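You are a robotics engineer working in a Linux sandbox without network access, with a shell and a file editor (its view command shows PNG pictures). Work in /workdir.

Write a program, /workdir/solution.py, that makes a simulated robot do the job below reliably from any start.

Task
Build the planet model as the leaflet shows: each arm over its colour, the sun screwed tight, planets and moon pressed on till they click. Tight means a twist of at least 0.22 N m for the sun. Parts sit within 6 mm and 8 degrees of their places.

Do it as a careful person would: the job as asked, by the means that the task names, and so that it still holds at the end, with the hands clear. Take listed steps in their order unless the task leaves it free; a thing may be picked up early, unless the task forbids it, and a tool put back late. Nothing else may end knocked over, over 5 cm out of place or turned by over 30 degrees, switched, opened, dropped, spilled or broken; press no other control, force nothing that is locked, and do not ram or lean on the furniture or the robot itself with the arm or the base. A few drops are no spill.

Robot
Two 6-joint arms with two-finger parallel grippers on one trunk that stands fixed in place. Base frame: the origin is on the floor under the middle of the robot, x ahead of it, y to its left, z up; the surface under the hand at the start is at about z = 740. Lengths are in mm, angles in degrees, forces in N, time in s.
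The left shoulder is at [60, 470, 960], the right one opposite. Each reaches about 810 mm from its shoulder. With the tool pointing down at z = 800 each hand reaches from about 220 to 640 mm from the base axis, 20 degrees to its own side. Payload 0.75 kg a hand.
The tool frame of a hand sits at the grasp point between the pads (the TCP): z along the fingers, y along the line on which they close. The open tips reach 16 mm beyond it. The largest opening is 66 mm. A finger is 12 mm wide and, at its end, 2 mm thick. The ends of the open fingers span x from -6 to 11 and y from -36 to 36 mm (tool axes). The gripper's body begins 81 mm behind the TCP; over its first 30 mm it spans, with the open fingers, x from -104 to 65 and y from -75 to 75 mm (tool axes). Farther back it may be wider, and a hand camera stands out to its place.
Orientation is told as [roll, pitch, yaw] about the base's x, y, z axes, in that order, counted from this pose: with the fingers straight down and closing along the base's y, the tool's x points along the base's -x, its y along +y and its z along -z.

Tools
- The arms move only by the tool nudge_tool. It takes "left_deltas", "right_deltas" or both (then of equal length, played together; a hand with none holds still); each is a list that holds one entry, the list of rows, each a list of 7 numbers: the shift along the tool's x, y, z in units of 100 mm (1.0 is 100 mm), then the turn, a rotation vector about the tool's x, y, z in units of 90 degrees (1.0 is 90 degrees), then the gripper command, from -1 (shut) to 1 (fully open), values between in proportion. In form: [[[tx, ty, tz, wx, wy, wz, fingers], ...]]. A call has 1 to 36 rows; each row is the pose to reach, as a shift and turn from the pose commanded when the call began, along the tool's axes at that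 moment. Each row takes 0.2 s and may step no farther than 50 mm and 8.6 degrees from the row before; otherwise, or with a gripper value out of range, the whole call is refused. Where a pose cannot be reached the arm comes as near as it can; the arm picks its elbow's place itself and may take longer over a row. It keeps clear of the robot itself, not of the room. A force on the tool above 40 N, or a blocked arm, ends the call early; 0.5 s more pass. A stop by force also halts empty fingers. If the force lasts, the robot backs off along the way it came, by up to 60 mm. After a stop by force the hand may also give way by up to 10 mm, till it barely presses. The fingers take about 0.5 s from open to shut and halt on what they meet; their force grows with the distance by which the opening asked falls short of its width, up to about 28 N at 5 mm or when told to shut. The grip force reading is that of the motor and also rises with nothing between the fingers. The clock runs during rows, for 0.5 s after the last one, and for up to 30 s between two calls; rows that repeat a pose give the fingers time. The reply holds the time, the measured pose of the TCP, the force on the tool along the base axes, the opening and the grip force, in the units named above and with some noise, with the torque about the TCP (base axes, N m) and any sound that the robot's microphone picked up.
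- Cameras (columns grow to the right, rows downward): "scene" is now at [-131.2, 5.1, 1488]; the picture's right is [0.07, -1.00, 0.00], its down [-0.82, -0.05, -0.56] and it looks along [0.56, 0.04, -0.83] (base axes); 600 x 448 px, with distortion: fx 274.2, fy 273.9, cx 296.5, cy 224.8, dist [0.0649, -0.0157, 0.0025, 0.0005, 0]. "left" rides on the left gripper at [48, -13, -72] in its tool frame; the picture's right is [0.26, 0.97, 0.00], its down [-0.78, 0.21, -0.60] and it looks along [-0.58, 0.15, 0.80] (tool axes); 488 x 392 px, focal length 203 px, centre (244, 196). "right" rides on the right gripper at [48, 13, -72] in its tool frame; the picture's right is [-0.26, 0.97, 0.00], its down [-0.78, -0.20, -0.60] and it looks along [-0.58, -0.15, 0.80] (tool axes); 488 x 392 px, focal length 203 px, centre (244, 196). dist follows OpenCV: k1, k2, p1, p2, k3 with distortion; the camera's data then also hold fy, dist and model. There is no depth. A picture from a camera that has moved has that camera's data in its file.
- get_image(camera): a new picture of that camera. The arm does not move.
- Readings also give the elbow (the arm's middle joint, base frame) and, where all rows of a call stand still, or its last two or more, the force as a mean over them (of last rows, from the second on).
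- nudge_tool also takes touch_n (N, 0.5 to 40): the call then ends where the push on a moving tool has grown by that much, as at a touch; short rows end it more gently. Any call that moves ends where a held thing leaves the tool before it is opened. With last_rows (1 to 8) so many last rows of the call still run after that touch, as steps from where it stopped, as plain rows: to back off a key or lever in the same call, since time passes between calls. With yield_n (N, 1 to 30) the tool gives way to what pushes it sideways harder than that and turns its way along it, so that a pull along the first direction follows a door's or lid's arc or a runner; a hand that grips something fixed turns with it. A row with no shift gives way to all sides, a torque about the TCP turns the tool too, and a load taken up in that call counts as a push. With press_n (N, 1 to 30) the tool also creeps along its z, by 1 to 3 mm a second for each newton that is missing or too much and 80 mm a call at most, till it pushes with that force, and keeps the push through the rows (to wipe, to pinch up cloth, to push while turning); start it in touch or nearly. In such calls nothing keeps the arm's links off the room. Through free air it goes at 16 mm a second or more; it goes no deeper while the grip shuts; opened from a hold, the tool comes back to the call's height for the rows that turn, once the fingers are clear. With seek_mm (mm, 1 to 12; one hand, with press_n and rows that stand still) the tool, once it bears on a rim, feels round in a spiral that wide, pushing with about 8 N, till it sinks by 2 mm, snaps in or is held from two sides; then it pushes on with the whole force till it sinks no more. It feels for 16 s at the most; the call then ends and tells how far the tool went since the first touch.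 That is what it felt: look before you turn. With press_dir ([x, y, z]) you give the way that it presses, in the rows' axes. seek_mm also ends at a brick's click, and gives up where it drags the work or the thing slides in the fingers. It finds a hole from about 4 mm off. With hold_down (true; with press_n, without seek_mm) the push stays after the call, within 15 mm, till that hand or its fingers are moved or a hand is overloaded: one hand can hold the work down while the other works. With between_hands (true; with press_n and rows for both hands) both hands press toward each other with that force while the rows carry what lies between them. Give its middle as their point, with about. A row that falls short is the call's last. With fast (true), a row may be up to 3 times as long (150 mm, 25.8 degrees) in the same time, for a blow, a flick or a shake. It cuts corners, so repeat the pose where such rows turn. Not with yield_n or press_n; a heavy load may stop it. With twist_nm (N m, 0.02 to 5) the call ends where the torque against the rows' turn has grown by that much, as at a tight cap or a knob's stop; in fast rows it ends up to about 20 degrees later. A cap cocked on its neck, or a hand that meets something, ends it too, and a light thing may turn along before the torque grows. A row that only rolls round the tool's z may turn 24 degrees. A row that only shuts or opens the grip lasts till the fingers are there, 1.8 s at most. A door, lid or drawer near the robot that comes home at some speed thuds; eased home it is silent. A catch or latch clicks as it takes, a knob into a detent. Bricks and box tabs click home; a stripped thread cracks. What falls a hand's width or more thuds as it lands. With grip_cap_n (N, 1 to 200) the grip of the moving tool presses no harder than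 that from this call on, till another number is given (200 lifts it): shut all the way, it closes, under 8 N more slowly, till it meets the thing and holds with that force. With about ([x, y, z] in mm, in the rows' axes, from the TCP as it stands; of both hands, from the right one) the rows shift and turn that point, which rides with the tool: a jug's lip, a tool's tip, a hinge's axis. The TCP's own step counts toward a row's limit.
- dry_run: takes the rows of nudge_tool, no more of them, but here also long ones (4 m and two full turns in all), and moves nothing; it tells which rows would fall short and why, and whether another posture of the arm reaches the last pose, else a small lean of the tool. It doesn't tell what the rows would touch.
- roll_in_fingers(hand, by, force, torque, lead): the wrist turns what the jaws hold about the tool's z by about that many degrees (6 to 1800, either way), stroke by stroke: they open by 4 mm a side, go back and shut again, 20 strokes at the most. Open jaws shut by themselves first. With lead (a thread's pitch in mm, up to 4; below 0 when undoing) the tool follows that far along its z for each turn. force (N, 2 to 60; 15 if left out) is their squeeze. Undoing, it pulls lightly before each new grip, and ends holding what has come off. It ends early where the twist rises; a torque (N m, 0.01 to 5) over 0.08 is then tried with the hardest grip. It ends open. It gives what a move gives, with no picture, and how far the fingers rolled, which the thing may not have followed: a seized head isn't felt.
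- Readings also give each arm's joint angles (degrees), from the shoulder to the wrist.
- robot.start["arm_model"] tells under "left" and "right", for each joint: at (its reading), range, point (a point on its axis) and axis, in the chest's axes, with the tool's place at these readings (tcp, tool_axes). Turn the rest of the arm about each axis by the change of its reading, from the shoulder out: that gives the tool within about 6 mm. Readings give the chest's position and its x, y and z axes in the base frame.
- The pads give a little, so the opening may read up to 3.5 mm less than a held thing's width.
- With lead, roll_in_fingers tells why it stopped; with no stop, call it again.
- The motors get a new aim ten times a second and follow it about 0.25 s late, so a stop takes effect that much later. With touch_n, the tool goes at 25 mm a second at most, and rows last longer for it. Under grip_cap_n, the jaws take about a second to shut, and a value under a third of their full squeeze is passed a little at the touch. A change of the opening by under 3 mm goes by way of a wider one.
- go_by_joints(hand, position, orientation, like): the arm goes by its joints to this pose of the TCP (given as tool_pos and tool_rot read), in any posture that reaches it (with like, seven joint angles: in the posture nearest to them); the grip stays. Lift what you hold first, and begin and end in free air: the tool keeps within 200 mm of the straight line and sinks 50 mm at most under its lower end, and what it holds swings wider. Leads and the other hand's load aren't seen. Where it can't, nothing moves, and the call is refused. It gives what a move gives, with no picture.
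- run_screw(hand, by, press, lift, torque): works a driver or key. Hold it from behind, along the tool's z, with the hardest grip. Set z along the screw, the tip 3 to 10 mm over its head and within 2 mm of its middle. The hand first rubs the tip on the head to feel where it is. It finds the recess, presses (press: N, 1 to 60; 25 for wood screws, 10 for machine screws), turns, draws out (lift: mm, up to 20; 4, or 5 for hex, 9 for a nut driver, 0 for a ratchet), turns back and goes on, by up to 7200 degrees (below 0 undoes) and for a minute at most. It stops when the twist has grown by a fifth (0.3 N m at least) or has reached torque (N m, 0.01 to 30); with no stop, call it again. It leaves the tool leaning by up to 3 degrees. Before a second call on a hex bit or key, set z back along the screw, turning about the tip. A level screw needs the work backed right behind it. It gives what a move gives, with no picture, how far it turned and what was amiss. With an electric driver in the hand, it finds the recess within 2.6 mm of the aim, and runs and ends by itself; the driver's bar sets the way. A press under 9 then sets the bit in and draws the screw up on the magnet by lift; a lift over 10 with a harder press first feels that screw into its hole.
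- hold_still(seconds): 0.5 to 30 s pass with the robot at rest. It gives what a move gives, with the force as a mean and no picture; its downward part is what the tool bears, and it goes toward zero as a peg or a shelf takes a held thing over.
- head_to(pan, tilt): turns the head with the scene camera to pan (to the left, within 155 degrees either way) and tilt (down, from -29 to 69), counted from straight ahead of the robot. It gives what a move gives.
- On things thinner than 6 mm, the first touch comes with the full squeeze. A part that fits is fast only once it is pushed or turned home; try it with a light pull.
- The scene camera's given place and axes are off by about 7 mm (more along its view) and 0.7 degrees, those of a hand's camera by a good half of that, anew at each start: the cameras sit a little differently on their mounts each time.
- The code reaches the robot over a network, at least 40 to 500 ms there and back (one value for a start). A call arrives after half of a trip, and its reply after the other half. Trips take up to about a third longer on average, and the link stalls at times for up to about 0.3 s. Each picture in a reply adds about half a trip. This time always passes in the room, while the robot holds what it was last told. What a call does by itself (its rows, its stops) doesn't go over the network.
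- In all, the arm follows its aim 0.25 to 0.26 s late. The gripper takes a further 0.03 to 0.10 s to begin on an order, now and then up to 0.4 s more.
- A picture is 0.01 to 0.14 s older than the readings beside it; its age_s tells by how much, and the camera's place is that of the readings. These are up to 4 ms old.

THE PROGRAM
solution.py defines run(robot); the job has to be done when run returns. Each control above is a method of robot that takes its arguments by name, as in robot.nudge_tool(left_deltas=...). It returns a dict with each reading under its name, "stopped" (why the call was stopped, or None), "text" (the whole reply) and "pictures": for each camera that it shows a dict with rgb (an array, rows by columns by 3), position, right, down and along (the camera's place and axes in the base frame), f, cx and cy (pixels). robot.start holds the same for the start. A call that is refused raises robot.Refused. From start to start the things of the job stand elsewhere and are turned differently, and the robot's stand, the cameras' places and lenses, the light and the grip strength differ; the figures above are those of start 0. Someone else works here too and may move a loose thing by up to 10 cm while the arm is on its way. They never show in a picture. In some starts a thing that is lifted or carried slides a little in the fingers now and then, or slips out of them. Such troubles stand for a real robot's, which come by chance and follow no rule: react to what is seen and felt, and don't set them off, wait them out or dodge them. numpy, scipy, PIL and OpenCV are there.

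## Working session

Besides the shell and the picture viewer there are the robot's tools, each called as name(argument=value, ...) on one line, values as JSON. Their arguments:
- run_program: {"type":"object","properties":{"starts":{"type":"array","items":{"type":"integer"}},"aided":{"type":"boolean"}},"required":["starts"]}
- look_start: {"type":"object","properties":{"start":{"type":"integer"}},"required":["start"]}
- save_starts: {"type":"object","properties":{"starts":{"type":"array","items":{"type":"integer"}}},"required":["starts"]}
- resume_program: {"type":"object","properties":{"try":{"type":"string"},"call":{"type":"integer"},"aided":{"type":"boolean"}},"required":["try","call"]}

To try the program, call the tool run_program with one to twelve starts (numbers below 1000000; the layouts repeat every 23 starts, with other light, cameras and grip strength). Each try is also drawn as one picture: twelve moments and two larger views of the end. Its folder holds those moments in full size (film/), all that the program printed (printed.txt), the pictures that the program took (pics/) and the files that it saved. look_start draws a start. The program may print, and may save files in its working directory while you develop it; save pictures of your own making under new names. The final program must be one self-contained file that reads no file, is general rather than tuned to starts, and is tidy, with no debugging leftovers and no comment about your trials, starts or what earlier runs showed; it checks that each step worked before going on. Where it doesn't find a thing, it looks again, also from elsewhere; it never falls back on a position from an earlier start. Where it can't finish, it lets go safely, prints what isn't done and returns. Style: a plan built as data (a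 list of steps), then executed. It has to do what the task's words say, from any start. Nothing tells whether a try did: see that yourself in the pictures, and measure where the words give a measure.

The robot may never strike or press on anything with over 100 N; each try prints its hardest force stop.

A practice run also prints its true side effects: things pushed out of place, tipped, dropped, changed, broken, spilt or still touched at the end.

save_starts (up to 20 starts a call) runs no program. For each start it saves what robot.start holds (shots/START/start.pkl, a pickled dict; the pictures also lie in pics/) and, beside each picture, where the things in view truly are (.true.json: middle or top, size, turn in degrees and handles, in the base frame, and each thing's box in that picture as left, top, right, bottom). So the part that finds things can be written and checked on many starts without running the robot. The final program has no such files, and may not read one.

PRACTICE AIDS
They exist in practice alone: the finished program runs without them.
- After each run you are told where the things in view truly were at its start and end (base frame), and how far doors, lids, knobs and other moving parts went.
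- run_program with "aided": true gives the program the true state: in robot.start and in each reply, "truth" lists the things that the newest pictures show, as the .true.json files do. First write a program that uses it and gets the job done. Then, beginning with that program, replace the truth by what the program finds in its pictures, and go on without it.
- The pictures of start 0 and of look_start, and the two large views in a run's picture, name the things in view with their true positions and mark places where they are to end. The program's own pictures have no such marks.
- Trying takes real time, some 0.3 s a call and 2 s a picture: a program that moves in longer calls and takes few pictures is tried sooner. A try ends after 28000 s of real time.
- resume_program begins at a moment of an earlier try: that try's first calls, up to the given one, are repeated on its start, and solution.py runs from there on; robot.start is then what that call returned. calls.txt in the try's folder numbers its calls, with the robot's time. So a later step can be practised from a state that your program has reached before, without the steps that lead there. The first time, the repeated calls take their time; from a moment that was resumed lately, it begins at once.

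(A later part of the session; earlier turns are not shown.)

```bash
cd /workdir; head -330 src/80_build.py
```

```text
# ------------------------------------------------------- handling the parts

STROKE, FREE_RUN = rad(120), rad(1400)      # half a stroke of the wrist; what the sun surely turns freely
THREAD, TIGHT = 5.5, .33                    # the sun's way down its thread; the torque to end with
TOUCH = 7.                                  # the force that shows a touch, above the joints' friction


class Builder(Workshop):
    """The steps of the job."""

    def __init__(self, robot):
        super().__init__(robot)
        self.site = None
        self.screwed = 0            # the angle by which the sun has been turned on its thread
        self.pressed, self.doubts = set(), []

    def plan(self, part, targets, for_fitting):
        room = self.room(part)
        plans = []
        for tight in (False, True):
            plan = plan_transfer(self.arms, room, part, targets, for_fitting, tight)
            plans.append((plan[0] + 4 * tight, *plan[1:]))
            if plan[0] < 9:
                break
        return cheapest(plans)

    def reach_down(self, arm, goal, tolerance, fix=np.zeros(3)):
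        """Dips to a free pose again and again, each time aiming off by what was amiss; returns by how much."""
        for gain in (1, .7, .5, .4, .4, .4, .4):
            miss = arm.dip(goal + fix) + fix
            if arm.force[2] > TOUCH:
                miss[2] = min(miss[2], 0)
            log('   dip', miss @ leaning(bearing(np.cross(goal.R[:, 1], EZ)), 0))
            fix = fix - gain * miss
            if np.all(abs(miss @ leaning(bearing(np.cross(goal.R[:, 1], EZ)), 0)) < tolerance):
                break
        return fix

    def approach(self, arm, goal, tolerance, clear):
        """Dips to a pose, after a trial that stays clear above it."""
        return self.reach_down(arm, goal, tolerance, self.reach_down(arm, goal + EZ * clear, np.inf))

    def pick(self, part, targets, for_fitting, limit):
        """Looks at a part from close by and takes it; returns the arm and the target for the part.

        Returns nothing if no hold serves one of the targets at a cost under the limit.
        """
        for _ in range(5):
            self.find_missed()
            if not part.pose:
                self.search(part)
            if for_fitting and part.lying and not part.banded:
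                return None
            cost, *plan = self.plan(part, targets, for_fitting)
            if cost > limit:
                return None
            (arm, hold, target), before = plan, part.pose
            log('plan', part.name, arm.side, round(cost, 1), deg(arm.inverse(before @ hold.tool)).round(), deg(arm.inverse(target @ hold.tool)).round(), 'lean', round(deg(np.arccos(-hold.tool.R[2, 2]))))
            views = self.side_view(arm, part, before @ hold.tool)
            pose, merit = examine(part, before, views, self.ground, 1)
            if merit > .3 and norm(pose.p - before.p) < 9 and not self.missed - {part}:
                arm.opening = hold.opening
                self.travel(arm, arm.inverse(before @ hold.tool + EZ * 60), hold=0)
                arm.follow([arm.inverse(before @ hold.tool + EZ * 25)], hold=2, step=15)
                pose, merit = examine(part, pose, views + [self.review(arm.view())], self.ground, 1.5)
            log('  seen', pose.p - before.p, deg([pose.yaw, pose.tilt]), round(merit, 2), truth_gap(self, part, pose))
            if merit < (.28 if norm(pose.p - before.p) < 3 else GOOD_FIT):
                self.missed.add(part)
                continue
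            part.pose = pose
            self.missed.discard(part)
            if self.missed or norm(pose.p - before.p) > 8 or norm(turn_vector(pose.R @ before.R.T)) > .25:
                continue
            if self.grasp(arm, part, hold):
                return arm, target
        raise Trouble(f'the {part.name} could not be picked up')

    def grasp(self, arm, part, hold):
        """Comes down on a part, grips and lifts it; tells whether it is in the fingers."""
        goal = part.pose @ hold.tool
        self.approach(arm, goal, (2, .6, 1.5) if part.kind == 'planet' else 1.5, 11)
        if hold.deeper:
            arm.lower(goal.p[2] - hold.deeper, 2.5)
        if arm.force[2] > TOUCH and arm.tool.p[2] - goal.p[2] > 3:
            log('  blocked', arm.tool.p - goal.p, arm.force)
            tips = [[PAD_MIDDLE, side * (arm.opening / 2 + 1), TIP + 2, 2] for side in (1, -1)]
            self.pegs = np.vstack([self.pegs, arm.tool.carry(tips)])
            arm.glide(arm.tool + EZ * 50, hold=2)
            return False
        arm.load, arm.held, arm.snapped = part, arm.tool.inverse() @ part.pose, False
        arm.grip(0)
        log('  grip', arm.width, arm.held.p, (arm.tool.inverse() @ part.pose).p, arm.force)
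        if not 2 * part.radius - 4.5 < arm.width < hold.width + 2:
            self.let_go(arm)
            return False
        arm.held = arm.tool.inverse() @ part.pose
        arm.held.p[1] = 0
        arm.glide(arm.tool + EZ * 14, 4)
        arm.glide(arm.tool + EZ * 36, hold=2)
        self.check_hold(arm, 4 if part.lying else .6)
        return True

    def check_hold(self, arm, doubt=.6):
        """Sees where the part sits in the fingers; returns the picture."""
        view, part = arm.view(), arm.load
        if arm.width < 2 * part.radius - 6:
            raise Trouble(f'the {part.name} slipped out of the fingers')
        seen, merit = fit_held(part, arm.held, view, doubt)
        log('  held', seen.p - arm.held.p, deg(turn_vector(seen.R @ arm.held.R.T)), round(merit, 2), truth_held(self, arm, seen))
        keep(view, part, seen, arm.held)
        if merit > .3:
            arm.held = seen
        return view

    def aim(self, arm, targets):
        """The best pose among some (cost, pose) for a part as it now sits in the fingers, if any serves."""
        hold = Hold(arm.held.inverse(), arm.width, arm.width)
        cost, pose = best_target(arm, self.room(arm.load), arm.load, hold, targets)
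        return pose if cost < np.inf else None

    def let_go(self, arm, rise=50, relax=True, play=9):
        if relax:
            arm.relax()
        arm.load = None
        arm.grip(arm.width + play)
        arm.glide(arm.tool + EZ * 12, 4)
        arm.glide(arm.tool + EZ * (rise - 12), hold=2)

    # ---- making room

    def free_spots(self, part, arm):
        """Some (cost, pose) on the bare table where a part can be put down and picked up again.

        One that cannot be stood up in one go is laid so that a slanting hand can stand it up next.
        """
        def slanting(pose):
            away, lean = bearing(-pose.R[:, 2]), min(.55 * pose.tilt, .9)
            tools = [hold_at(pose.p + EZ * 4, away + k * np.pi, lean * (-1) ** k, 0, 0, 0, 0).tool for k in (0, 1)]
            return min(12, *(effort(arm, room, tool, 2 * part.radius + 9) for tool in tools))

        room, spots, ways = self.room(part), {}, [(0, np.eye(3))]
        if part.lying and part.kind == 'arm':
            ways += [(14, R) for R in part.rests]
        elif part.lying and part.rests:
            top = part.pose.R[:, 2]
            ways += [(14, aligning(top, rot_z(bearing(top)) @ part.rests[0][:, 2]) @ part.pose.R)]
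            ways += [(20, part.pose.R)] * bool(abs(top[2] - part.rests[0][2, 2]) > .2)
        if part is arm.load:
            ways += [(40, FINGERS_DOWN @ arm.held.R)]
        for p, (k, (more, R)) in product(table_grid(270, 520, -520, 521, 25).reshape(-1, 3), enumerate(ways)):
            reach = norm((p - arm.base.p)[:2])
            for yaw in range(0, 360, 30 if more or part.kind == 'arm' else 360) if 360 < reach < 570 else ():
                pose = Pose(p - EZ * part.bottom(Pose(R=R)), rot_z(rad(yaw) + bearing(p - arm.base.p)) @ R)
                balls = part.placed_balls(pose)
                about = (balls[::2, None, :3] + rim(part.radius + 16, 0, 8)).reshape(-1, 3)
                if room.floor(about).max() == TABLE and about[:, 0].min() > 240:
                    gap = room.ball_gaps(balls)[1]
                    if gap > 22 and not self.keep_out(balls + [0, 0, 0, 12]):
                        cost = 60 / gap + abs(reach - 470) / 60 + norm(p - part.pose.p) / 250
                        spots.setdefault((k, yaw, 0 if part.kind == 'arm' else reach // 50), []).append(
                            (cost + (more and more + slanting(pose)), pose))
        return [cheapest(alike) for alike in spots.values()]

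    def set_aside(self, part, home=None):
        """Puts a part down on a free spot within easy reach; tells whether there was a hold for that.

        An arm is laid so that it can be taken from there to its home.
        """
        def onward(pose):
            if not home or part.kind != 'arm':
                return 0
            return min(plan_transfer(self.arms, room, replace(part, pose=pose), lambda _: [(0, home)], True, False)[0], 12)

        room = self.room(part)
        spots = {arm: [(cost + onward(pose), pose) for cost, pose in self.free_spots(part, arm)] for arm in self.arms}
        picked = self.pick(part, spots.get, False, 22 if self.far(part) else 99)
        if picked:
            self.put_down(*picked)
        return bool(picked)

    def far(self, part):
        return min(norm((part.pose.p - arm.base.p)[:2]) for arm in self.arms) > 710

    def rearrange(self, part, home=None):
        """Sets a part aside; failing that, a neighbour that hems it in; failing that, drags it."""
        def gap(other):
            balls = other.placed_balls()
            return (norm(balls[:, :2] - part.pose.p[:2], axis=1) - balls[:, 3]).min() - part.radius

        if not self.set_aside(part, home):
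            others = [other for other in self.parts.values()
                      if other.pose and not other.fitted and other is not part and gap(other) < 40]
            if self.far(part) or not any(self.set_aside(other) for other in sorted(others, key=gap)):
                self.draw_near(part)

    def draw_near(self, part):
        """Bears on a part with the fingertips and drags it toward the shoulder; a ball rolls under them."""
        room, options = self.room(part), []
        opening, stroke = (part.radius, 1.6 * part.radius) if part.foot else (0, 45)
        for arm, lean, angle in product(self.arms, rad(np.arange(40 * self.far(part), 62, 2)), rad([35, 25, 15])):
            inward = unit((arm.base.p - part.pose.p) * [1, 1, 0])
            if part.foot:
                point = .87 * part.radius * (EZ * np.cos(angle) - inward * np.sin(angle))
            else:
                hub = part.solids[0] @ part.pose.R.T
                point = np.r_[hub.mean(0)[:2], hub[:, 2].max()] + inward * (part.radius - 10 * angle) * (not part.lying)
            tool = hold_at(point, bearing(-inward), lean, 0, 0, 0, 0, FINGERTIP[:, 0].max()).tool
            options.append((effort(arm, room, tool + part.pose.p, opening) ** .5 - 20 * angle, arm, tool, inward))
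        cost, arm, tool, inward = cheapest(options)
        if cost == np.inf:
            raise Trouble(f'the {part.name} is out of reach')
        log('drag', part.name, arm.side, cost, deg(arm.inverse(tool + part.pose.p)).round())
        views = self.side_view(arm, part, tool + part.pose.p)
        arm.opening = opening
        self.travel(arm, arm.inverse(tool + part.pose.p + EZ * 45))
        pose, merit = examine(part, part.pose, views + [arm.view()], self.ground, 1.5)
        log('  seen', pose.p - part.pose.p, merit, truth_gap(self, part, pose))
        if merit > .3 and norm(pose.p - part.pose.p) < 6:
            touch = tool + pose.p
            self.reach_down(arm, touch + EZ * 5, (2, 2, 2))
            arm.lower(touch.p[2] - 4, 3)
            log('  touch', arm.tool.p - touch.p, arm.force)
            arm.glide(arm.tool + inward * stroke, 4, force=3 * inward - 4 * EZ, hold=1)
            log('  dragged', arm.tool.p - touch.p, arm.force, truth_gap(self, part, pose))
            arm.glide(arm.tool + EZ * 50, hold=2)
        self.search(part)

    def put_down(self, arm, target=None):
        """Sets the held part down at a target, or wherever it can if the hand does not reach that."""
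        part = arm.load
        for _ in range(3):
            if not target or arm.reach(target @ arm.held.inverse()) is None:
                target = self.aim(arm, [(cost + 2 * rise, pose + EZ * rise)
                                        for cost, pose in self.free_spots(part, arm) for rise in (0, 5, 12)])
                if not target:
                    raise Trouble(f'there is no place to put the {part.name} down')
            self.travel(arm, arm.inverse(target @ arm.held.inverse() + EZ * 50))
            self.check_hold(arm)
            goal = target @ arm.held.inverse()
            if arm.reach(goal) is not None:
                break
        arm.glide(goal + EZ * 25)
        self.approach(arm, goal + EZ * 4, (4, 4, 1.5), 8)
        rise = part.bottom(target) - TABLE
        arm.lower(goal.p[2] - rise - 2.5, 2)
        log('  down', arm.tool.p - goal.p, deg(turn_vector(arm.tool.R @ goal.R.T)), arm.force)
        part.pose = Pose([*arm.tool(arm.held.p)[:2], target.p[2] - rise], target.R)
        self.let_go(arm, relax=False, play=20)

    def in_the_way(self, balls, start, end):
        """Whether balls lie in the dial's way from start to end, or where the model will stand."""
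        path = np.linspace(start[:2], end[:2], 20)
        model = [(*end[:2], 120)] + [(*end[:2] + r * rot_z(self.dial.yaw + k * np.pi / 3)[:2, 0], 35)
                                     for k, name in enumerate(ARROWS)
                                     for r in np.linspace(60, self.parts[name + ' arm'].pins[-1][0], 4)]
        discs = np.vstack([np.c_[path, np.full(20, 112)], model])
        return (cdist(balls[:, :2], discs[:, :2]) - balls[:, 3:] - discs[:, 2]).min() < 0

    def keep_out(self, balls):
        return self.in_the_way(balls, self.dial.p, self.site)

    def choose_site(self):
        """The place in reach of both hands from above to which the dial slides with least ado."""
        floor, options = self.ground.under(self.clutter), []
        nearest = DECK[0][:, 0].max() + 22 - min(
            np.cos(self.dial.yaw + k * np.pi / 3) * self.parts[name + ' arm'].pins[-1][0]
            for k, name in enumerate(ARROWS))
        for site in table_grid(325, 380, -60, 61, 10, self.dial.p[2]).reshape(-1, 3):
            left, right = (norm((site - arm.base.p)[:2]) for arm in self.arms)
            swept = np.linspace(self.dial.p, site, 20)[2:, None] + rim(108, 0, 40)
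            blocking = sum(self.in_the_way(part.placed_balls(), self.dial.p, site)
                           for part in self.parts.values() if part.pose)
            options.append((blocking + 20 * (floor(swept) > TABLE).mean() + max(nearest - site[0], 0) / 2
                            + max(left - 560, 0) / 20
                            + max(right - 550, 0) / 10 + norm(site - self.dial.p) / 500, site))
        self.site = cheapest(options)[1]
        log('site', self.site, cheapest(options)[0])

    def clear_the_way(self):
        self.choose_site()
        for _ in range(10):
            self.find_missed()
            blocking = [p for p in self.parts.values() if p.pose and self.keep_out(p.placed_balls())]
            if not blocking:
                return
            self.rearrange(min(blocking, key=lambda part: part.pose.p[0]))
        raise Trouble("parts still lie in the dial's way")

    def check_dial(self, view):
        """Brings the dial's pose up to date from a view of it; tells whether that was clear."""
        dial, count = fit_dial(view, self.dial, True)
        if count < 30:
            dial, _ = spot_dial(view, self.dial.p, 130, self.dial.yaw + rad(np.arange(-40, 41, 5)))
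            dial, count = fit_dial(view, dial, True)
        log('  dial', count, dial.p - self.dial.p, deg(wrap(dial.yaw - self.dial.yaw)).round(2))
        if count >= 30:
            change = dial @ self.dial.inverse()
            for part in self.parts.values():
                if part.fitted:
                    part.pose = change @ part.pose
            self.dial = dial
        return count >= 30

    def slide_dial(self):
        """Draws the dial by its post to the site."""
        for _ in range(5):
            way = self.site - self.dial.p
            if norm(way) < 12:
                break
            room, options = self.room(self.dial), []
            for arm, flat, lean, height in product(self.arms, rad(np.arange(30, 360, 60)), rad(np.arange(0, 66, 7.5)), (35, 55)):
                hold = hold_at(EZ * height, flat, lean, 12, 10, 26, 0).tool
                costs = [effort(arm, room, self.dial @ hold + way * s, 36, (0, 40, 80)) for s in np.linspace(0, 1, 11)]
                count = int(np.cumprod(np.array(costs) < 12).sum())
                if count > 1:
                    options.append((np.mean(costs[:count]) + lean - 3 * count, arm, hold, (count - 1) / 10))
            if not options:
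                raise Trouble('the dial is out of reach')
            _, arm, hold, share = cheapest(options)
            log('slide', arm.side, share, deg(arm.inverse(self.dial @ hold)).round(), deg(arm.inverse(self.dial @ hold + way * share)).round())
            before = self.dial.p
            self.check_dial(self.look(arm, arm.inverse(self.dial @ hold + EZ * 85)))
            if norm(self.dial.p - before) > 10:
                continue
            arm.opening = 36
            arm.glide(self.dial @ hold + EZ * 15)
            self.reach_down(arm, self.dial @ hold, (3, 1.5, 5))
            arm.grip(0)
```

```bash
cd /workdir; tail -n +331 src/80_build.py; cat src/90_plan.py
```

```text
            start = arm.tool
            if 6 < arm.width < 13:
                arm.glide(start + way * share, 9, force=9 * unit(way))
            self.dial = self.dial + (arm.tool.p - start.p) * [1, 1, 0]
            log('  slid', arm.width, arm.tool.p - start.p - way * share, arm.force)
            arm.relax()
            arm.grip(36)
            arm.glide(arm.tool + EZ * 85, hold=2)
            self.check_dial(arm.view())
        self.dial_places.append(self.dial)
        for arm in sorted(self.arms, key=lambda arm: arm is not self.working):
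            self.sight_dial(arm, 7, (135, 180))
        self.recalibrate()
        if norm(self.site - self.dial.p) > 25:
            raise Trouble('the dial is not at its site')
        self.ground.lay(self.dial(rim(100, 0, 40)))

    # ---- fitting

    def fetch(self, part, target):
        """Picks a part up so that it can be fitted at target, if need be by way of a free spot."""
        for limit in [3.5] * (part.kind == 'planet') + [14] * 8:
            picked = self.pick(part, lambda arm: [(0, target)], True, limit)
            if picked:
                return picked[0], self.aim(picked[0], [(0, target)]) or picked[1]
            self.rearrange(part, target)
        raise Trouble(f'no hold serves to fit the {part.name}')

    def hover(self, arm, place, height):
        """Brings the held part over a place on the dial; returns a picture from there."""
        def goal():
            if arm.reach(self.dial @ place @ arm.held.inverse()) is None:
                raise Trouble(f'the {arm.load.name} has slid too far in the fingers')
            return self.dial @ place @ arm.held.inverse()

        self.travel(arm, arm.inverse(goal() + EZ * height))
        view = self.check_hold(arm)
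        goal()
        self.check_dial(view)
        return view

    def feel_in(self, arm, place, entry, probe, catch=np.inf):
        """Pecks until the held part slips on; place is its pose when it is home.

        A part that misses stops entry above its place.  A peck goes probe deeper than that,
        and the part is on when it snaps, or sinks by more than catch.
        """
        grid = table_grid(-5, 5.1, -5, 5.1, .25, 0)
        belief, arm.snapped = np.exp(-(norm(grid, axis=2) / 1.4) ** 2 / 2), False
        fix = self.reach_down(arm, place @ arm.held.inverse() + EZ * (entry + 10), np.inf)
        for _ in range(7):
            aim = grid.reshape(-1, 3)[cv2.GaussianBlur(belief, (0, 0), 3.5).argmax()]
            top = place @ arm.held.inverse() + aim + EZ * entry
            fix = self.reach_down(arm, top + EZ * 4, (.7, .7, 1.5), fix)
            arm.lower(top.p[2] - probe, 3.5)
            for least in (-3, 1, probe / 2):
                if not arm.snapped and least < top.p[2] - arm.tool.p[2] < probe - 1:
                    arm.sink(0, 3)
                    log('     push', arm.tool.p - top.p, arm.force, arm.snapped)
            log('   peck', aim[:2], arm.tool.p - top.p, arm.force, arm.snapped, truth_held(self, arm, arm.held))
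            if arm.load.kind == 'sun':
                self.check_hold(arm)
            if arm.snapped or place.p[2] + entry - (arm.tool @ arm.held).p[2] > catch:
                return
            belief *= 1 - .85 * np.exp(-(norm(grid - aim, axis=2) / 1.2) ** 4)
            arm.glide(top + EZ * 14, 6, hold=2)
            self.check_hold(arm)
        raise Trouble(f'the {arm.load.name} does not go on')

    def inspect(self, arm, part):
        """Makes sure by sight that a part sits in its place; if not, it counts as lost."""
        spread = {'arm': [.5, .5, 4, .3, .3, 2], 'collar': [.5, .5, 4, 0, 0, 0],
                  'ring': [1, 1, 3, 6, 6, 0]}.get(part.kind, [2, 2, 1, 0, 0, 0])
        for swing in (None, -40, 0, 40):
            if swing is None:
                views = [arm.view()]
            else:
                options = self.vantages(arm, part.pose.p, (90, 140, 200), (20, 35, 5, 50), (swing,))
                views = [self.look(arm, q) for q in options[:1]]
            pose, merit = refit(part, part.pose, views, spread)
            log('  after', pose.p - part.pose.p, deg(turn_vector(pose.R @ part.pose.R.T)), round(merit, 2), truth_gap(self, part))
            if merit > .35 and norm(pose.p - part.pose.p) < 5:
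                return pose
        part.fitted = False
        self.missed.add(part)
        raise Trouble(f'the {part.name} is not in its place')

    def thread_on(self, name, level, colour=None):
        """Slides an arm or the collar down the post, to its level in the stack."""
        part, turned = self.parts[name], ARROWS.index(colour) * np.pi / 3 if colour else 0
        if part.fitted:
            self.inspect(self.working, part)
            return
        arm, target = self.fetch(part, self.dial @ Pose(EZ * (FLANGE_TOP + HUB_HEIGHT * level), rot_z(turned)))
        place = self.dial.inverse() @ target
        entry = POST_TOP - place.p[2]
        self.hover(arm, place, entry + 40)
        self.feel_in(arm, self.dial @ place, entry, 10, 6)
        seat = self.dial @ place @ arm.held.inverse()
        seat = seat + (arm.tool.p - seat.p) * [1, 1, 0]
        for push in (4, 9, 15):
            arm.glide(seat - EZ, 5, force=-EZ * push, hold=1)
            log('  seat', arm.tool.p - seat.p, arm.force, arm.width)
            if arm.tool.p[2] - seat.p[2] < 5:
                part.pose, part.fitted = self.dial @ place, True
                self.let_go(arm, entry + 45)
                self.inspect(arm, part)
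                return
            arm.glide(arm.tool + EZ * 5, 3)
        raise Trouble(f'the {name} jams on the post')

    def upright(self, arm):
        """The tool's rotation over the post at the start of a stroke."""
        return leaning(bearing(self.dial.p - arm.base.p), 0) @ rot_z(-STROKE)

    def start_thread(self, part):
        """Sets the sun on the post's thread and keeps hold of it."""
        arm, _ = self.fetch(part, self.dial + EZ * (SUN_SEAT + part.foot))
        place = self.dial.inverse() @ Pose(self.dial.p + EZ * (SUN_SEAT + part.foot),
                                           rot_z((Pose(R=self.upright(arm)) @ arm.held).yaw))
        self.hover(arm, place, 45)
        self.feel_in(arm, self.dial @ place, STUD_TOP - SUN_SEAT, 6, 2.2)
        part.pose, part.fitted, self.screwed = self.dial @ place, True, 0

    def stroke(self, arm, idles):
        """Turns the gripped sun by one stroke of the wrist; returns the torque beyond the idle one.

        Near the end of the thread it goes in steps, which grow shorter as it binds.
        """
        arm.send([arm.bearing_down(8)])
        start = angle = arm.q[5]
        torque = 0
        while angle < STROKE - rad(2) and torque < TIGHT:
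            free = self.screwed < FREE_RUN or not idles
            angle = min(angle + rad(5 if torque > .1 else 360 if free else 18), STROKE)
            arm.roll_to(angle)
            if free:
                idles.append(arm.twist)
            torque = arm.twist - np.median(idles)
            log('     twist', round(deg(angle)), torque)
        self.screwed += angle - start
        return torque

    def screw_on(self, name):
        """Sets the sun on the post's thread and turns it, stroke by stroke, until it is tight."""
        part, idles, fix = self.parts[name], [], np.zeros(3)
        if not part.fitted:
            self.start_thread(part)
        arm = self.working
        for _ in range(16):
            goal = Pose(part.pose.p + EZ * (TIP - 9 + max(THREAD - self.screwed / (2 * np.pi), 0)), self.upright(arm))
            if not arm.load:
                arm.opening = 62
                if norm(arm.tool.p - goal.p) > 20:
                    self.travel(arm, arm.inverse(goal + EZ * 50))
                arm.follow([arm.inverse(goal + EZ * 15)])
                fix = self.reach_down(arm, goal, (1.5, 1.5, 3), fix)
                arm.grip(0)
                arm.load, arm.held = part, arm.tool.inverse() @ part.pose
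            if abs(arm.width - 2 * part.radius) > 5:
                break
            torque = self.stroke(arm, idles)
            log('  stroke', round(deg(self.screwed)), arm.twist, arm.tool.p - part.pose.p, arm.width, truth_gap(self, part))
            if torque >= TIGHT:
                self.let_go(arm, 70)
                self.inspect(arm, part)
                return
            arm.relax()
            arm.load = None
            arm.grip(62)
        self.let_go(arm, 70)
        self.inspect(arm, part)
        raise Trouble('the sun does not get tight')

    def set_on_pin(self, part, carrier, x, height):
        """Presses a planet onto its pin till it snaps, and lets go; tells whether it has stayed snapped on."""
        arm, target = self.fetch(part, carrier.pose @ Pose([x, 0, height - STUD + part.foot]))
        place = self.dial.inverse() @ target
        views = [self.hover(arm, place, 60), self.hover(arm, place, 32)]
        top, clear = find_pin(views, carrier.pose([x, 0, height - .4]), 3 + x / 30)
        log('  pin', (top - carrier.pose([x, 0, height - .4])) @ carrier.pose.R, clear, truth_pin(self, carrier, x, top))
        place = self.dial @ place
        if clear > .2:
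            place = Pose(top + EZ * (part.foot - STUD), place.R)
        self.feel_in(arm, place, STUD, STUD + 3)
        part.pose, part.fitted = place, True
        self.let_go(arm, relax=False)
        part.pose = self.inspect(arm, part)
        return arm.snapped

    def press_home(self, part, push):
        """Presses with the shut fingertips on a planet that stands on its pin; tells whether it snaps."""
        room, options = self.room(part), []
        for arm, lean, spin in product(self.arms, rad(np.arange(0, 46, 7.5)), SPINS):
            tool = spin @ hold_at(EZ * part.radius, 0, lean, 0, 0, 0, 0, PAD_MIDDLE + 4 * bool(lean)).tool
            options.append((effort(arm, room, tool + part.pose.p, 0) + 4 * lean + (arm is not self.working), arm, tool))
        _, arm, tool = cheapest(options)
        arm.opening, arm.snapped = 0, False
        self.travel(arm, arm.inverse(tool + part.pose.p + EZ * 45))
        touch = tool + self.inspect(arm, part).p
        arm.glide(touch + EZ * 22)
        self.approach(arm, touch + EZ * 7, (.8, .8, 2), 5)
        arm.lower(touch.p[2] - 4, 3)
        for _ in range(push // 3):
            if not arm.snapped:
                arm.sink(0, 3)
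                log('   press', arm.tool.p - touch.p, arm.force, arm.snapped, truth_gap(self, part))
        arm.glide(arm.tool + EZ * 12, 4)
        arm.glide(arm.tool + EZ * 36, hold=2)
        part.pose = self.inspect(arm, part)
        return arm.snapped

    def press_on(self, name, colour, pin=0):
        part, carrier = self.parts[name], self.parts[colour + ' arm']
        if part.fitted and part in self.pressed:
            self.inspect(self.working, part)
            return
        snapped = not part.fitted and self.set_on_pin(part, carrier, *carrier.pins[pin])
        if not (snapped or any(self.press_home(part, push) for push in (9, 12, 18))):
            self.doubts.append(f'the {name} came loose again and did not click a second time')
        self.pressed.add(part)

    def lay_on(self, name, planet):
        """Lowers the ring over its planet, onto the ledge."""
        part, planet = self.parts[name], self.parts[planet]
        if part.fitted:
            self.inspect(self.working, part)
            return
        arm, target = self.fetch(part, Pose(planet.pose.p))
        place = self.dial.inverse() @ target
        views = [self.hover(arm, place, 70), self.hover(arm, place, 40)]
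        pose, merit = refit(planet, planet.pose, views, [3, 3, .5, 0, 0, 0])
        log('  planet', pose.p - planet.pose.p, merit, truth_gap(self, planet, pose))
        if merit > .3:
            planet.pose = pose
        place = Pose(planet.pose.p, (self.dial @ place).R)
        seat = place @ arm.held.inverse()
        self.approach(arm, seat + EZ * 14, (.7, .7, 2), 8)
        arm.lower(seat.p[2] + .5, 2.5)
        log('  ring', arm.tool.p - seat.p, arm.force, truth_held(self, arm, arm.held))
        part.pose, part.fitted = place, True
        self.let_go(arm, 70, relax=False)
        self.inspect(arm, part)

    # ---- when something goes wrong

    def recover(self):
        """Puts down what the working hand still holds and takes the hand clear."""
        arm = self.working
        if arm is None:
            return
        part = arm.load
        if part and not part.fitted and arm.width < 2 * part.radius - 6:
            part.pose, arm.load = Pose([*arm.tool.p[:2], TABLE + part.foot]), None
            self.missed.add(part)
        balls = arm.load.placed_balls(arm.held) if arm.load else None
        hemmed = self.room(arm.load).clearance(arm, arm.q, arm.width, balls) < 20
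        if arm.load and not part.fitted:
            if hemmed:
                arm.glide(arm.tool + EZ * 100, 8, hold=2)
            self.check_hold(arm)
            self.put_down(arm)
        elif hemmed:
            self.let_go(arm)


# ------------------------------------------------------------------ the plan

PLANETS = [('green planet', 'green'), ('grey planet', 'grey'), ('white moon', 'blue', 1), ('blue planet', 'blue'),
           ('yellow planet', 'yellow'), ('orange planet', 'orange'), ('red planet', 'red')]
# A step that finds its part already fitted checks it by sight.
PLAN = [
    ('find the dial and the parts', Builder.survey, ()),
    ("clear the dial's way", Builder.clear_the_way, ()),
    ('slide the dial within reach', Builder.slide_dial, ()),
    *((f'put on the {colour} arm', Builder.thread_on, (colour + ' arm', level, colour))
      for level, colour in enumerate(('yellow', 'orange', 'red', 'blue', 'green', 'grey'))),
    ('put on the brass collar', Builder.thread_on, ('brass collar', 6)),
    ('screw the sun tight', Builder.screw_on, ('sun',)),
    *((f'press on the {planet[0]}', Builder.press_on, planet) for planet in PLANETS),
    ('lay the ring on the yellow planet', Builder.lay_on, ('planet ring', 'yellow planet')),
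    *((f'see that the {planet[0]} is still on', Builder.press_on, planet)
      for planet in PLANETS if planet[0] != 'yellow planet'),
    ('see that the ring is still on', Builder.lay_on, ('planet ring', 'yellow planet')),
    ('take the hands clear', Builder.park, ()),
]
ATTEMPTS = 4


def attempt(builder, words, action, arguments=()):
    try:
        action(builder, *arguments)
    except Exception as trouble:
        print(f'While trying to {words}: {trouble}.')
        log('TROUBLE', trouble, 'call', builder.robot.n, '' if isinstance(trouble, Trouble) else 'EXC ' + __import__('traceback').format_exc())
        return False
    return True


def carry_out(builder, *step):
    """Tries a step until it has worked, freeing the hand in between; tells whether it has."""
    for _ in range(ATTEMPTS):
        if attempt(builder, *step):
            return True
        if not any(attempt(builder, 'free the hand', Builder.recover) for _ in range(ATTEMPTS)):
            break
    return False


def run(robot, builder=None, first=0):
    builder = builder or Builder(robot)
    for k, step in list(enumerate(PLAN))[first:]:
        if not carry_out(builder, *step):
            print('Not done: ' + '; '.join(words for words, _, _ in PLAN[k:-1]) + '.')
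            carry_out(builder, *PLAN[-1])
            return
        checkpoint(builder, f'step {k}')
    print('Not sure: ' + '; '.join(builder.doubts) + '.' if builder.doubts else 'The planet model is built.')
```

```bash
cd /workdir; cat src/60_holds.py src/40_parts.py src/50_world.py; cat dev/log.py dev/tr.py dev/rec.py
```

```text
# ------------------------------------------------------ ways to hold a part

SPINS = [Pose(R=rot_z(a)) for a in rad(np.arange(0, 360, 15))]


@dataclass
class Hold:
    """The tool's pose in a part's frame, the width that it grips and its opening on the way in."""
    tool: Pose
    width: float
    opening: float
    cost: float = 0
    deeper: float = 0       # how much farther down the fingers go, unless they touch the ground first

    def spun(self, spin):
        return replace(self, tool=spin @ self.tool)


def hold_at(point, azimuth, lean, overlap, width, play, cost, middle=PAD_MIDDLE):
    R = leaning(azimuth, lean)
    return Hold(Pose(point - R @ [middle, 0, TIP - overlap], R), width, min(width + play, FULL_OPENING), cost)


def clears_socket(part, hold):
    x, y, z = hold.tool.inverse()(part.balls[1, :3])
    return depth_outside(np.array([x, abs(y) - part.radius, z]), FINGER[0]) > part.balls[1, 3] + 1


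def holds(part, for_fitting, tight):
    """Groups of holds; those of a group differ only by a spin that leaves the part's shape as it is.

    Tight holds are shallower and open less, for parts in narrow places.
    """
    groups, play = [], 9 if tight else 14
    steepest = 76 if for_fitting else max(deg(part.pose.tilt) + (12 if part.kind == 'arm' else 45), 76)
    for lean in rad(np.arange(-45 * part.lying, steepest, 3.75 if tight else 7.5)):
        cost, overlap = (lean / .7) ** 2, max(5 * np.tan(np.pi / 4 - abs(lean) / 2), 1.5)
        sideways = np.clip((lean - rad(60)) / rad(30), 0, 1.3) * part.lying
        if part.kind == 'arm':
            azimuths = (30, 150, -30, -150) + (90, -90) * (tight and not for_fitting)
            height = 8 + (3 + 1.5 * sideways) * tight
            groups += [[hold_at(EZ * height, azimuth, lean, overlap, HUB_FLATS, play, cost)]
                       for azimuth in rad(azimuths)]
            continue
        if part.kind == 'collar':
            hold = hold_at(EZ * (9 + (3 - 3 * sideways) * tight), 0, lean, overlap + 1 + sideways, 22, play, cost)
        elif part.kind == 'ring' and tight:
            hold = replace(hold_at(EZ * 2.5, 0, lean, -5 * abs(np.sin(lean)), 58, play, 10 * cost), deeper=4.5)
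        elif part.kind == 'ring':
            hold = hold_at(EZ * 2, 0, lean, 5, 58, play, cost)
        elif part.kind == 'sun':
            if for_fitting and lean > 0:
                continue
            hold = hold_at(np.zeros(3), 0, lean, 9, 50, play + 2, cost, 0 if for_fitting else PAD_MIDDLE)
        else:
            overlap = min(8, part.radius - 2) * (.5 if tight else .75 if part.lying else 1)
            width = 2 * max(part.radius, *(solid[:, 0].max() for solid in part.solids[1:]))
            hold = hold_at(np.zeros(3), 0, lean, overlap, width, play, (2 * lean - .6) ** 2 * for_fitting,
                           PAD_MIDDLE + 2.5 * (tight and lean > .7))
        groups.append([hold.spun(spin) for spin in SPINS])
        if tight and part.lying and part.foot and lean < rad(76):
            level = [other.spun(Pose(R=part.pose.R.T)) for other in groups[-1]]
            groups.append([other for other in level if clears_socket(part, other)])
    return groups


def effort(arm, room, tool, opening, rises=(0, 12, 30, 60)):
    """How awkward it is to come down to a tool pose; infinite where the arm cannot."""
    qs = [arm.reach(tool)]
    if qs[0] is None:
        return np.inf
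    floor, things = room.hand_gaps(tool, opening)
    for rise in rises[1:]:
        if min(floor, things - 1) < .5 or arm.reach(tool + EZ * rise) is None:
            return np.inf
        things = min(things, room.hand_gaps(tool + EZ * rise, opening)[1])
    low = min(floor, (tool(BODY_POINTS)[:, 2] - room.floor(tool(BODY_POINTS))).min() / 4)
    q = qs[0]
    return (np.inf if min(low, things - 1) < .5 else
            6 / things + .7 / low + (q[3] / 1.1) ** 2 + (.38 / q[4]) ** 3 + (q[5] / 2.4) ** 4
            + max(arm.stretch(tool) - WRIST_REACH, 0) / 2 + 4 * max(deg(q[1]) - 67.5, 0) ** 2)


def cheapest(options):
    return min(options, key=lambda option: option[0], default=(np.inf, None))


def best_target(arm, room, part, hold, targets):
    """The best of some (cost, pose) for a held part; a round one that is to stand may be spun."""
    poses = [(cost, pose @ spin) for cost, pose in targets
             for spin in (SPINS[:1] if part.kind == 'arm' or pose.tilt > .3 else SPINS)]
    return cheapest((cost + effort(arm, room, pose @ hold.tool, hold.width + 8), pose) for cost, pose in poses)


def plan_transfer(arms, room, part, targets, for_fitting, tight):
    """The best (cost, arm, hold, target) to take a part from where it is to one of some (cost, pose)."""
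    plans = []
    for arm in arms:
        for group in holds(part, for_fitting, tight):
            cost, hold = cheapest((effort(arm, room, part.pose @ hold.tool, hold.opening), hold) for hold in group)
            if cost < np.inf:
                more, target = best_target(arm, room, part, hold, targets(arm))
                plans.append((cost + more + hold.cost, arm, hold, target))
    return cheapest(plans)


# ---------------------------------------------------------------- the parts

def box(x, y, z):
    return np.array([[a, b, c] for a in x for b in y for c in z], float)


def prism(radius, low, high, sides=20, x=0.):
    a = (np.arange(sides) + .5) * 2 * np.pi / sides
    return np.array([[x + radius * np.cos(t), radius * np.sin(t), z] for t in a for z in (low, high)])


def beads(a, b, radius):
    line = np.linspace(a, b, 2 + int(norm(np.subtract(b, a)) / (1.5 * radius)))
    return np.c_[line, np.full(len(line), radius)]


def bead_ring(radius, z, size, count):
    return np.c_[prism(radius, z, z, count)[::2], np.full(count, size)]


@dataclass(eq=False)
class Part:
    name: str
    kind: str
    paint: str
    solids: list            # convex point sets that show the paint; a number is a ball's radius
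    balls: np.ndarray       # balls that stand for it as an obstacle
    radius: float
    foot: float = 0         # height of its origin when it stands upright
    hole: np.ndarray = None     # the upper rim of its bore
    pins: tuple = ()        # (distance from the hub, height) of an arm's pins
    pose: Pose = None
    fitted: bool = False

    @property
    def spots(self):
        """Points at which its paint shows."""
        if self.foot:
            return np.vstack([rim(self.radius * .6, z * self.radius, 4) for z in (-.3, .3)])
        return self.balls[self.balls[:, 2] < 8, :3]

    @property
    def lying(self):
        return bool(self.pose.tilt > .3)

    @property
    def banded(self):
        return self.name == 'orange planet'

    def bottom(self, pose):
        """The height of its lowest point at a pose."""
        return min(pose.p[2] - solid if np.isscalar(solid) else pose(solid)[:, 2].min() for solid in self.solids)

    @cached_property
    def rests(self):
        """The rotations in which it lies steady on its side."""
        if self.kind == 'arm':
            return [rot_y(7.5 / self.pins[-1][0]) @ turn(EX * side * np.pi / 2) for side in (1, -1)]
        if not self.foot:
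            return [rot_y(np.pi / 2)] * (self.kind == 'collar')
        tilts = [rot_y(tilt) for tilt in rad(np.arange(30, 150))]
        falls = np.diff([-self.bottom(Pose(3 * R[:, 2], R)) for R in tilts]) < 0
        return [tilts[k] for k in 1 + np.flatnonzero(falls[:-1] & ~falls[1:])]

    def placed_balls(self, pose=None):
        return (pose or self.pose).carry(self.balls)


HUB_HEIGHT, HUB_FLATS, SOCKET, STUD = 12., 21.6, 8., 7.
BOARD, BOARD_RIM, RING_STAND = 6., 10.5, 15.
FLANGE_TOP, POST_TOP, SUN_SEAT, STUD_TOP = 8., 90.5, 93.5, 103.5      # above the dial's face
# The boards' half sizes and their pegs as balls; the ring's stand is in the middle of the second.
BOARDS = (((119, 129), [(-85, y, 8, 4.5) for y in range(-100, 101, 40)] + [(72, 100, 8, 4.5)]),
          ((125, 125), [(x, y, 10, 2) for x in (-75, 0, 75) for y in (-75, 0, 75)]))


def rim(radius, z, sides=20):
    return prism(radius, z, z, sides)[::2]


def arm_part(colour, *pins):
    """Origin under the middle of the hub, x along the bar."""
    end = max(x for x, _ in pins) + 6
    cuts = np.linspace(10, end, 2 + int(end / 60))
    solids = [prism(12.5, 0, HUB_HEIGHT, 6)] + [box(x, (-5, 5), (0, 4)) for x in zip(cuts, cuts[1:])]
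    balls = [bead_ring(6.5, 6, 6, 6), beads((16, 0, 4), (end - 4, 0, 4), 4)]
    balls += [beads((x, 0, 8), (x, 0, height - 4), 4) for x, height in pins]
    return Part(colour + ' arm', 'arm', colour, solids, np.vstack(balls), HUB_FLATS / 2,
                hole=rim(5.9, HUB_HEIGHT, 6), pins=pins)


def ball_part(name, radius, paint=None, kind='planet', stem=(4.5, SOCKET), ledge=0):
    """Origin in the middle of the ball, with the socket or stem below it."""
    foot = radius + stem[1]
    solids = [radius, prism(stem[0], -foot, 0)] + [prism(ledge, -2, 0)] * bool(ledge)
    balls = [[0, 0, 0, radius], [0, 0, stem[0] - foot, stem[0]]]
    balls += list(bead_ring(ledge - 3, -1, 3, 16)) * bool(ledge)
    return Part(name, kind, paint or name.split()[0], solids, np.array(balls, float), radius, foot)


def make_parts():
    parts = [arm_part('yellow', (160, 106)), arm_part('orange', (130, 91)), arm_part('red', (106, 90)),
             arm_part('blue', (85, 76), (111, 80)), arm_part('green', (66, 65)), arm_part('grey', (50, 55)),
             ball_part('sun', 25.3, 'gold', 'sun', (7.5, 16)), ball_part('yellow planet', 17, ledge=20),
             ball_part('orange planet', 20), ball_part('red planet', 8.5), ball_part('blue planet', 10.5),
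             ball_part('green planet', 10), ball_part('grey planet', 7.5), ball_part('white moon', 6.5),
             Part('brass collar', 'collar', 'brass', [prism(11, 0, 14)], bead_ring(4, 7, 7, 6), 11,
                  hole=rim(6.1, 14)),
             Part('planet ring', 'ring', 'cream', [prism(29, 0, 4, 32)], bead_ring(26, 2, 3, 30), 29,
                  hole=rim(17.4, 4, 32))]
    return {part.name: part for part in parts}


# ------------------------------------------------------- room to move about

def convex(corners):
    """Half-spaces and surface points of the hull of some corners."""
    hull = ConvexHull(corners)
    planes = np.unique(hull.equations.round(4), axis=0)
    ends = hull.points[hull.simplices]
    points = [a + (b - a) * s for a, b in zip(ends.reshape(-1, 3), np.roll(ends, 1, 1).reshape(-1, 3))
              for s in np.linspace(0, 1, 2 + int(norm(b - a) / 22))]
    return planes, np.unique(np.round(points, 1), axis=0)


# A finger, with y counted outward from its pad, and the rest of the hand.
TIP = 16.3
FINGERTIP = box((-2.5, 7.5), (0, 2.5), (TIP,))
FINGER = convex(np.vstack([FINGERTIP, box((-20, 25), (0, 28), (-35,)),
                           box((-25, 31), (0, 30), (-52,)), box((-25, 30), (10, 32), (-81,))]))
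FINGER_OUTLINE = convex(np.vstack([FINGERTIP, box((-9, 11), (0,), (-14,)),
                                   box((-16, 13), (0,), (-45,)), box((-20, 25), (16, 28), (-35,)),
                                   box((-25, 31), (16, 30), (-52,)), box((-25, 30), (16, 32), (-81,))]))[1]
PAD_MIDDLE = 2.5
HAND_BODY = [convex(b) for b in (box((-32, 24), (-75, 75), (-110, -81)),
                                 np.vstack([box((38, 57), (-25, 25), (-65,)), box((24, 68), (-25, 25), (-100, -82))]),
                                 box((-104, -32), (-30, 30), (-150, -85)),
                                 box((-35, 35), (-35, 35), (-230, -110)))]
BODY_POINTS = np.vstack([points for _, points in HAND_BODY])


def finger_points(points, opening):
    one = points + EY * opening / 2
    return one, one * [1, -1, 1]


def depth_outside(points, planes):
    return (points @ planes[:, :3].T + planes[:, 3]).max(-1)


class Floor:
    """A height map of whatever lies on the table."""

    X0, X1, Y0, Y1, CELL = 100., 1000., -800., 800., 2.5

    def __init__(self):
        self.grid = table_grid(self.X0, self.X1, self.Y0, self.Y1, self.CELL)
        self.height = self.grid[..., 2].copy()

    def cells(self, points):
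        cell = np.round((np.asarray(points)[..., :2] - [self.X0, self.Y0]) / self.CELL).astype('i4')
        return np.clip(cell, 0, np.array(self.height.shape[::-1], 'i4') - 1)

    def __call__(self, points):
        cell = self.cells(points)
        return self.height[cell[..., 1], cell[..., 0]]

    def lay(self, points):
        """Sets the ground under a convex shape to the shape's top."""
        cv2.fillConvexPoly(self.height, cv2.convexHull(self.cells(points)), float(points[:, 2].max()))

    def under(self, other):
        """This ground with another height map on top of it."""
        floor = copy(self)
        floor.height = np.maximum(self.height, other)
        return floor


def clutter_heights(scene, floor, dial):
    """How high the big things about may be: up to where the scene camera sees wood behind them."""
    ground = floor.grid[::4, ::4]
    levels = np.arange(0, 340, 10.)
    uv = scene.project(ground[:, :, None] + levels[:, None] * EZ)
    u, v = np.where(scene.inside(uv)[..., None], uv, 0).astype(int).transpose(3, 0, 1, 2)
    clear = scene.bare_wood()[v, u] & (u > 0)
    heights = np.where(clear.any(-1), levels[clear.argmax(-1)], levels[-1])
    heights[norm(ground[..., :2] - dial.p[:2], axis=-1) < 125] = 0
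    heights[ground[..., 0] < 260] = 0
    heights = cv2.morphologyEx(heights, cv2.MORPH_OPEN, np.ones((5, 5)))
    heights = cv2.dilate(cv2.morphologyEx(heights, cv2.MORPH_CLOSE, np.ones((5, 5))), np.ones((2, 2)))
    return TABLE + cv2.resize(heights, floor.height.shape[::-1], interpolation=cv2.INTER_NEAREST)


class Room:
    """Obstacles as a height map and balls (x, y, z, radius)."""

    def __init__(self, floor, balls):
        self.floor, self.balls = floor, balls

    def hand_gaps(self, tool, opening):
        """Clearance of a hand from the floor, also as the fingertips begin to close, and from the balls."""
        points = tool(np.vstack([*finger_points(FINGER[1], opening), *finger_points(FINGERTIP, max(opening - 9, 0)),
                                 BODY_POINTS]))
        low = (points[:, 2] - self.floor(points)).min()
        local = tool.inverse()(self.balls[:, :3])
        near = norm(local + EZ * 90, axis=1) < 190
        if not near.any():
            return low, 50.
        local, radii = local[near], self.balls[near, 3]
        mirrored = np.c_[local[:, 0], abs(local[:, 1]) - opening / 2, local[:, 2]]
        gaps = [depth_outside(mirrored, FINGER[0])] + [depth_outside(local, p) for p, _ in HAND_BODY]
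        return low, (np.min(gaps, 0) - radii).min()

    def ball_gaps(self, balls):
        low = (balls[:, 2] - balls[:, 3] - self.floor(balls)).min()
        return low, (cdist(balls[:, :3], self.balls[:, :3]) - balls[:, 3:] - self.balls[:, 3]).min()

    def clearance(self, arm, q, opening, load=None):
        """Least clearance of hand, forearm and a load given as balls in the tool's frame."""
        tool, points, _ = arm.chain(q)
        balls = np.c_[np.linspace(points[2], points[3], 6), np.full(6, 45.)]
        if load is not None:
            balls = np.vstack([balls, tool.carry(load)])
        return min(*self.hand_gaps(tool, opening), *self.ball_gaps(balls))

    def route(self, arm, start, goal, opening, load=None, margin=22.):
        """Joint vectors from start to goal along the lowest way that passes over everything."""
        ends = [self.clearance(arm, q, opening, load) - 2 for q in (start, goal)]
        best, best_legs = -15, None
        for height in (0, 820, 860, 900, 940, 980, 1030, 1090):
            for pulls in ((0, 0), (.6, .6), (0, .6), (.6, 0)):
                legs = [start, *raised(arm, start, height, pulls[0]), *raised(arm, goal, height, pulls[1])[::-1], goal]
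                spare = np.inf
                for q in np.vstack([np.linspace(a, b, 2 + int(abs((b - a) * JOINT_SCALE).max() / 14))
                                    for a, b in zip(legs, legs[1:])]):
                    wanted = min(margin, *(gap + .12 * norm((q - end) * JOINT_SCALE)
                                           for gap, end in zip(ends, (start, goal))))
                    spare = min(spare, self.clearance(arm, q, opening, load) - wanted)
                    if spare <= best:
                        break
                if spare > best:
                    best, best_legs = spare, legs[1:]
                if best >= 0:
                    return best_legs
        if best_legs is None:
            raise Trouble(f'no free way for the {arm.side} hand')
        return best_legs


def raised(arm, q, height, pull):
    """Joint vectors that lift the tool to a height, drawing it in by pull and as reach demands."""
    tool, steps = arm.forward(q), []
    inward = unit((arm.base.p - tool.p) * [1, 1, 0])
    rise = max(height - tool.p[2], 0)
    for lift in np.linspace(0, rise, 1 + int(np.ceil(rise / 45)))[1:]:
        goal = tool + lift * (EZ + pull * inward)
        wrist = goal.p - goal.R[:, 2] * HAND - arm.base.p
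        excess = norm(wrist[:2]) - np.sqrt(max(WRIST_REACH ** 2 - wrist[2] ** 2, 0))
        q = np.clip(arm.inverse(goal + inward * max(excess, 0)), JOINT_LOW, JOINT_HIGH)
        steps.append(q)
    return steps


import pickle, time
np.set_printoptions(precision=1, suppress=True, linewidth=250)
TRUTH = {}; T0 = [time.time()]; LOGF = [None]
def log(*a): print(f'{time.time() - T0[0]:4.0f}', *[np.round(x, 2) if isinstance(x, float) else x for x in a], file=LOGF[0], flush=True)
def heard(arm):
    import re
    t = ' '.join(l for l in arm.heard.split('\n') if re.search('sound|click|thud|crack|heard|left the|microphone', l)); arm.heard = ''; return t[:200]
def keep(*a): pass
def truth_gap(shop, part, pose=None):
    pose = pose or part.pose; t = TRUTH.get(part.name); d = TRUTH.get('star dial')
    if not t or not d: return ''
    tp = true_pose(part, t); td = Pose([*d['centre'][:2], 760.5], rot_z(rad(d['yaw'])))
    e = (pose.p - shop.dial.p) - (tp.p - td.p)
    return f'[err {e} tilt {t["tilt"]}]'
def truth_now(shop, arm, part):
    if not TRUTH: return ''
    TRUTH.pop(part.name, 0); arm.robot.get_image(camera=arm.side); t = TRUTH.get(part.name); d = TRUTH.get('star dial')
    if not t or not d: return f'[dial {d and d["centre"]} {d and d["yaw"]}]'
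    td = Pose([*d['centre'][:2], 760.5], rot_z(rad(d['yaw']))); r = td.inverse() @ true_pose(part, t)
    return f'[true {r.p} yaw {deg(r.yaw):.0f} tilt {t["tilt"]} dial {d["centre"]} {d["yaw"]} {d["tilt"]}]'
def truth_held(shop, arm, held):
    t = TRUTH.get(arm.load.name)
    return truth_gap(shop, arm.load, arm.tool @ held) + f' mine {deg((arm.tool @ held).tilt):.0f}' if t else ''
def truth_pin(shop, carrier, x, top):
    t = TRUTH.get(carrier.name); d = TRUTH.get('star dial')
    return f'[yaw {deg(wrap(rad(t["yaw"]) - bearing(top - shop.dial.p))):.1f}]' if t and d else ''
def flat(o, seen):
    if isinstance(o, (Pose, Part, Floor, View, Linkage)):
        if id(o) not in seen:
            seen[id(o)] = 0
            d = {k: flat(v, seen) for k, v in vars(o).items() if k not in ('robot', 'reply', 'free', 'grid', 'rests')}
            return ('OBJ', type(o).__name__, id(o), d)
        return ('REF', id(o))
    if isinstance(o, set): return ('SET', [flat(x, seen) for x in o])
    if isinstance(o, (list, tuple)): return type(o)(flat(x, seen) for x in o)
    if isinstance(o, dict): return {k: flat(v, seen) for k, v in o.items()}
    return o
def unflat(o, seen):
    if isinstance(o, tuple) and len(o) and isinstance(o[0], str) and o[0] == 'SET': return {unflat(x, seen) for x in o[1]}
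    if isinstance(o, tuple) and len(o) and isinstance(o[0], str) and o[0] == 'REF': return seen[o[1]]
    if isinstance(o, tuple) and len(o) and isinstance(o[0], str) and o[0] == 'OBJ':
        c = globals()[o[1]]; x = seen[o[2]] = Floor() if c is Floor else c.__new__(c)
        vars(x).update({k: unflat(v, seen) for k, v in o[3].items()}); return x
    if isinstance(o, (list, tuple)): return type(o)(unflat(x, seen) for x in o)
    if isinstance(o, dict): return {k: unflat(v, seen) for k, v in o.items()}
    return o
def checkpoint(b, name):
    if LOGF[0]:
        log('CHECKPOINT', name, 'call', b.robot.n)
        pickle.dump(flat({k: [] if k in ('views', 'sightings') else v for k, v in vars(b).items() if k != 'robot'}, {}), open(f'ck_{b.robot.n}.pkl', 'wb'))
def restore(robot, path):
    b = Builder.__new__(Builder); vars(b).update(unflat(pickle.load(open(path, 'rb')), {})); b.robot = robot
    for arm in b.arms: arm.robot = robot; arm.reply = robot.start if robot else None
    for k, v in dict(missed=set(), doubts=[], screwed=0, pressed=set()).items(): vars(b).setdefault(k, v)
    for arm in b.arms: vars(arm).setdefault('load', None)
    h = b.ground.height; m = ((h > 741) & (h < 758)).astype('u1')
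    if not np.any(abs(h - 750.5) < .1): h[(m > 0) & (cv2.erode(m, np.ones((7, 7))) == 0)] = 750.5
    if len(b.dial_places) > 1: b.ground.lay(b.dial(rim(100, 0, 40)))
    fresh = make_parts()
    for n, p in b.parts.items(): vars(p).pop('rests', 0); vars(p).update({k: v for k, v in vars(fresh[n]).items() if k not in ('pose', 'fitted')})
    return b
_examine, EXAMS = examine, [None]
def examine(part, guess, views, ground, rise=5.):
    pose, merit = _examine(part, guess, views, ground, rise); t = TRUTH.get(part.name)
    if LOGF[0] and t and EXAMS[0] and norm((guess.p - t['centre'])[:2]) < (100 if part.kind == 'arm' else 25):
        pickle.dump(dict(name=part.name, guess=(guess.p, guess.R), rise=rise, T=t, D=TRUTH.get('star dial'), r=(pose.p, pose.R, merit), n=EXAMS[0].n,
                         views=[(v.n, v.pose.p, v.pose.R) for v in best_views(views, part, guess)]), open('exams.pkl', 'ab'))
    return pose, merit
_view = Arm.view
def view(arm):
    v = _view(arm); v.n = arm.robot.n; EXAMS[0] = arm.robot; return v
Arm.view = view

def true_pose(part, t):
    c = np.array(t['centre'], float); yaw = rad(t['yaw']); lo, hi = t['foot_top_z']
    if part.kind == 'arm':
        d = rot_z(yaw)[:, 0]; return Pose([*(c - (t['size'][0] / 2 - 11) * d)[:2], lo], rot_z(yaw))
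    if part.kind in ('collar', 'ring'): return Pose([*c[:2], lo], rot_z(yaw))
    return Pose(c + EZ * (part.foot - t['size'][2] / 2) * np.cos(rad(t['tilt'])), rot_z(yaw))


def _pack(r):
    r = dict(r)
    if r.get('pictures'):
        r['pictures'] = {k: dict(v, rgb=cv2.imencode('.png', np.asarray(v['rgb']))[1].tobytes()) for k, v in r['pictures'].items()}
    return r
class Recorder:
    def __init__(s, robot):
        s.robot = robot; s.start = robot.start; s.Refused = robot.Refused; s.k = 0; s.f = open('rec00.pkl', 'wb'); s.n = 0; s.last = robot.start
        pickle.dump(('start', {}, _pack(robot.start)), s.f); s.t = {}
    def __getattr__(s, name):
        def call(**kw):
            t = time.time()
            try: r = getattr(s.robot, name)(**kw)
            except s.Refused as e:
                pickle.dump((name, kw, str(e)), s.f); raise
            TRUTH.update({t['name']: t for t in r.get('truth') or []}); s.n += 1; s.last = r; s.t[name] = s.t.get(name, 0) + time.time() - t
            pickle.dump((name, kw, _pack(r)), s.f); s.f.flush()
            if s.f.tell() > 30e6: s.k += 1; s.f = open(f'rec{s.k:02}.pkl', 'wb')
            return r
        return call
_run = run
def run(robot):
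    r = Recorder(robot); t = T0[0] = time.time(); LOGF[0] = open('log.txt', 'w')
    try: _run(r)
    except Exception as e:
        import traceback; traceback.print_exc(file=LOGF[0]); print('EXC', repr(e))
    finally: log('real', round(time.time() - t), {k: round(v) for k, v in r.t.items()}, 'calls', r.n)
```

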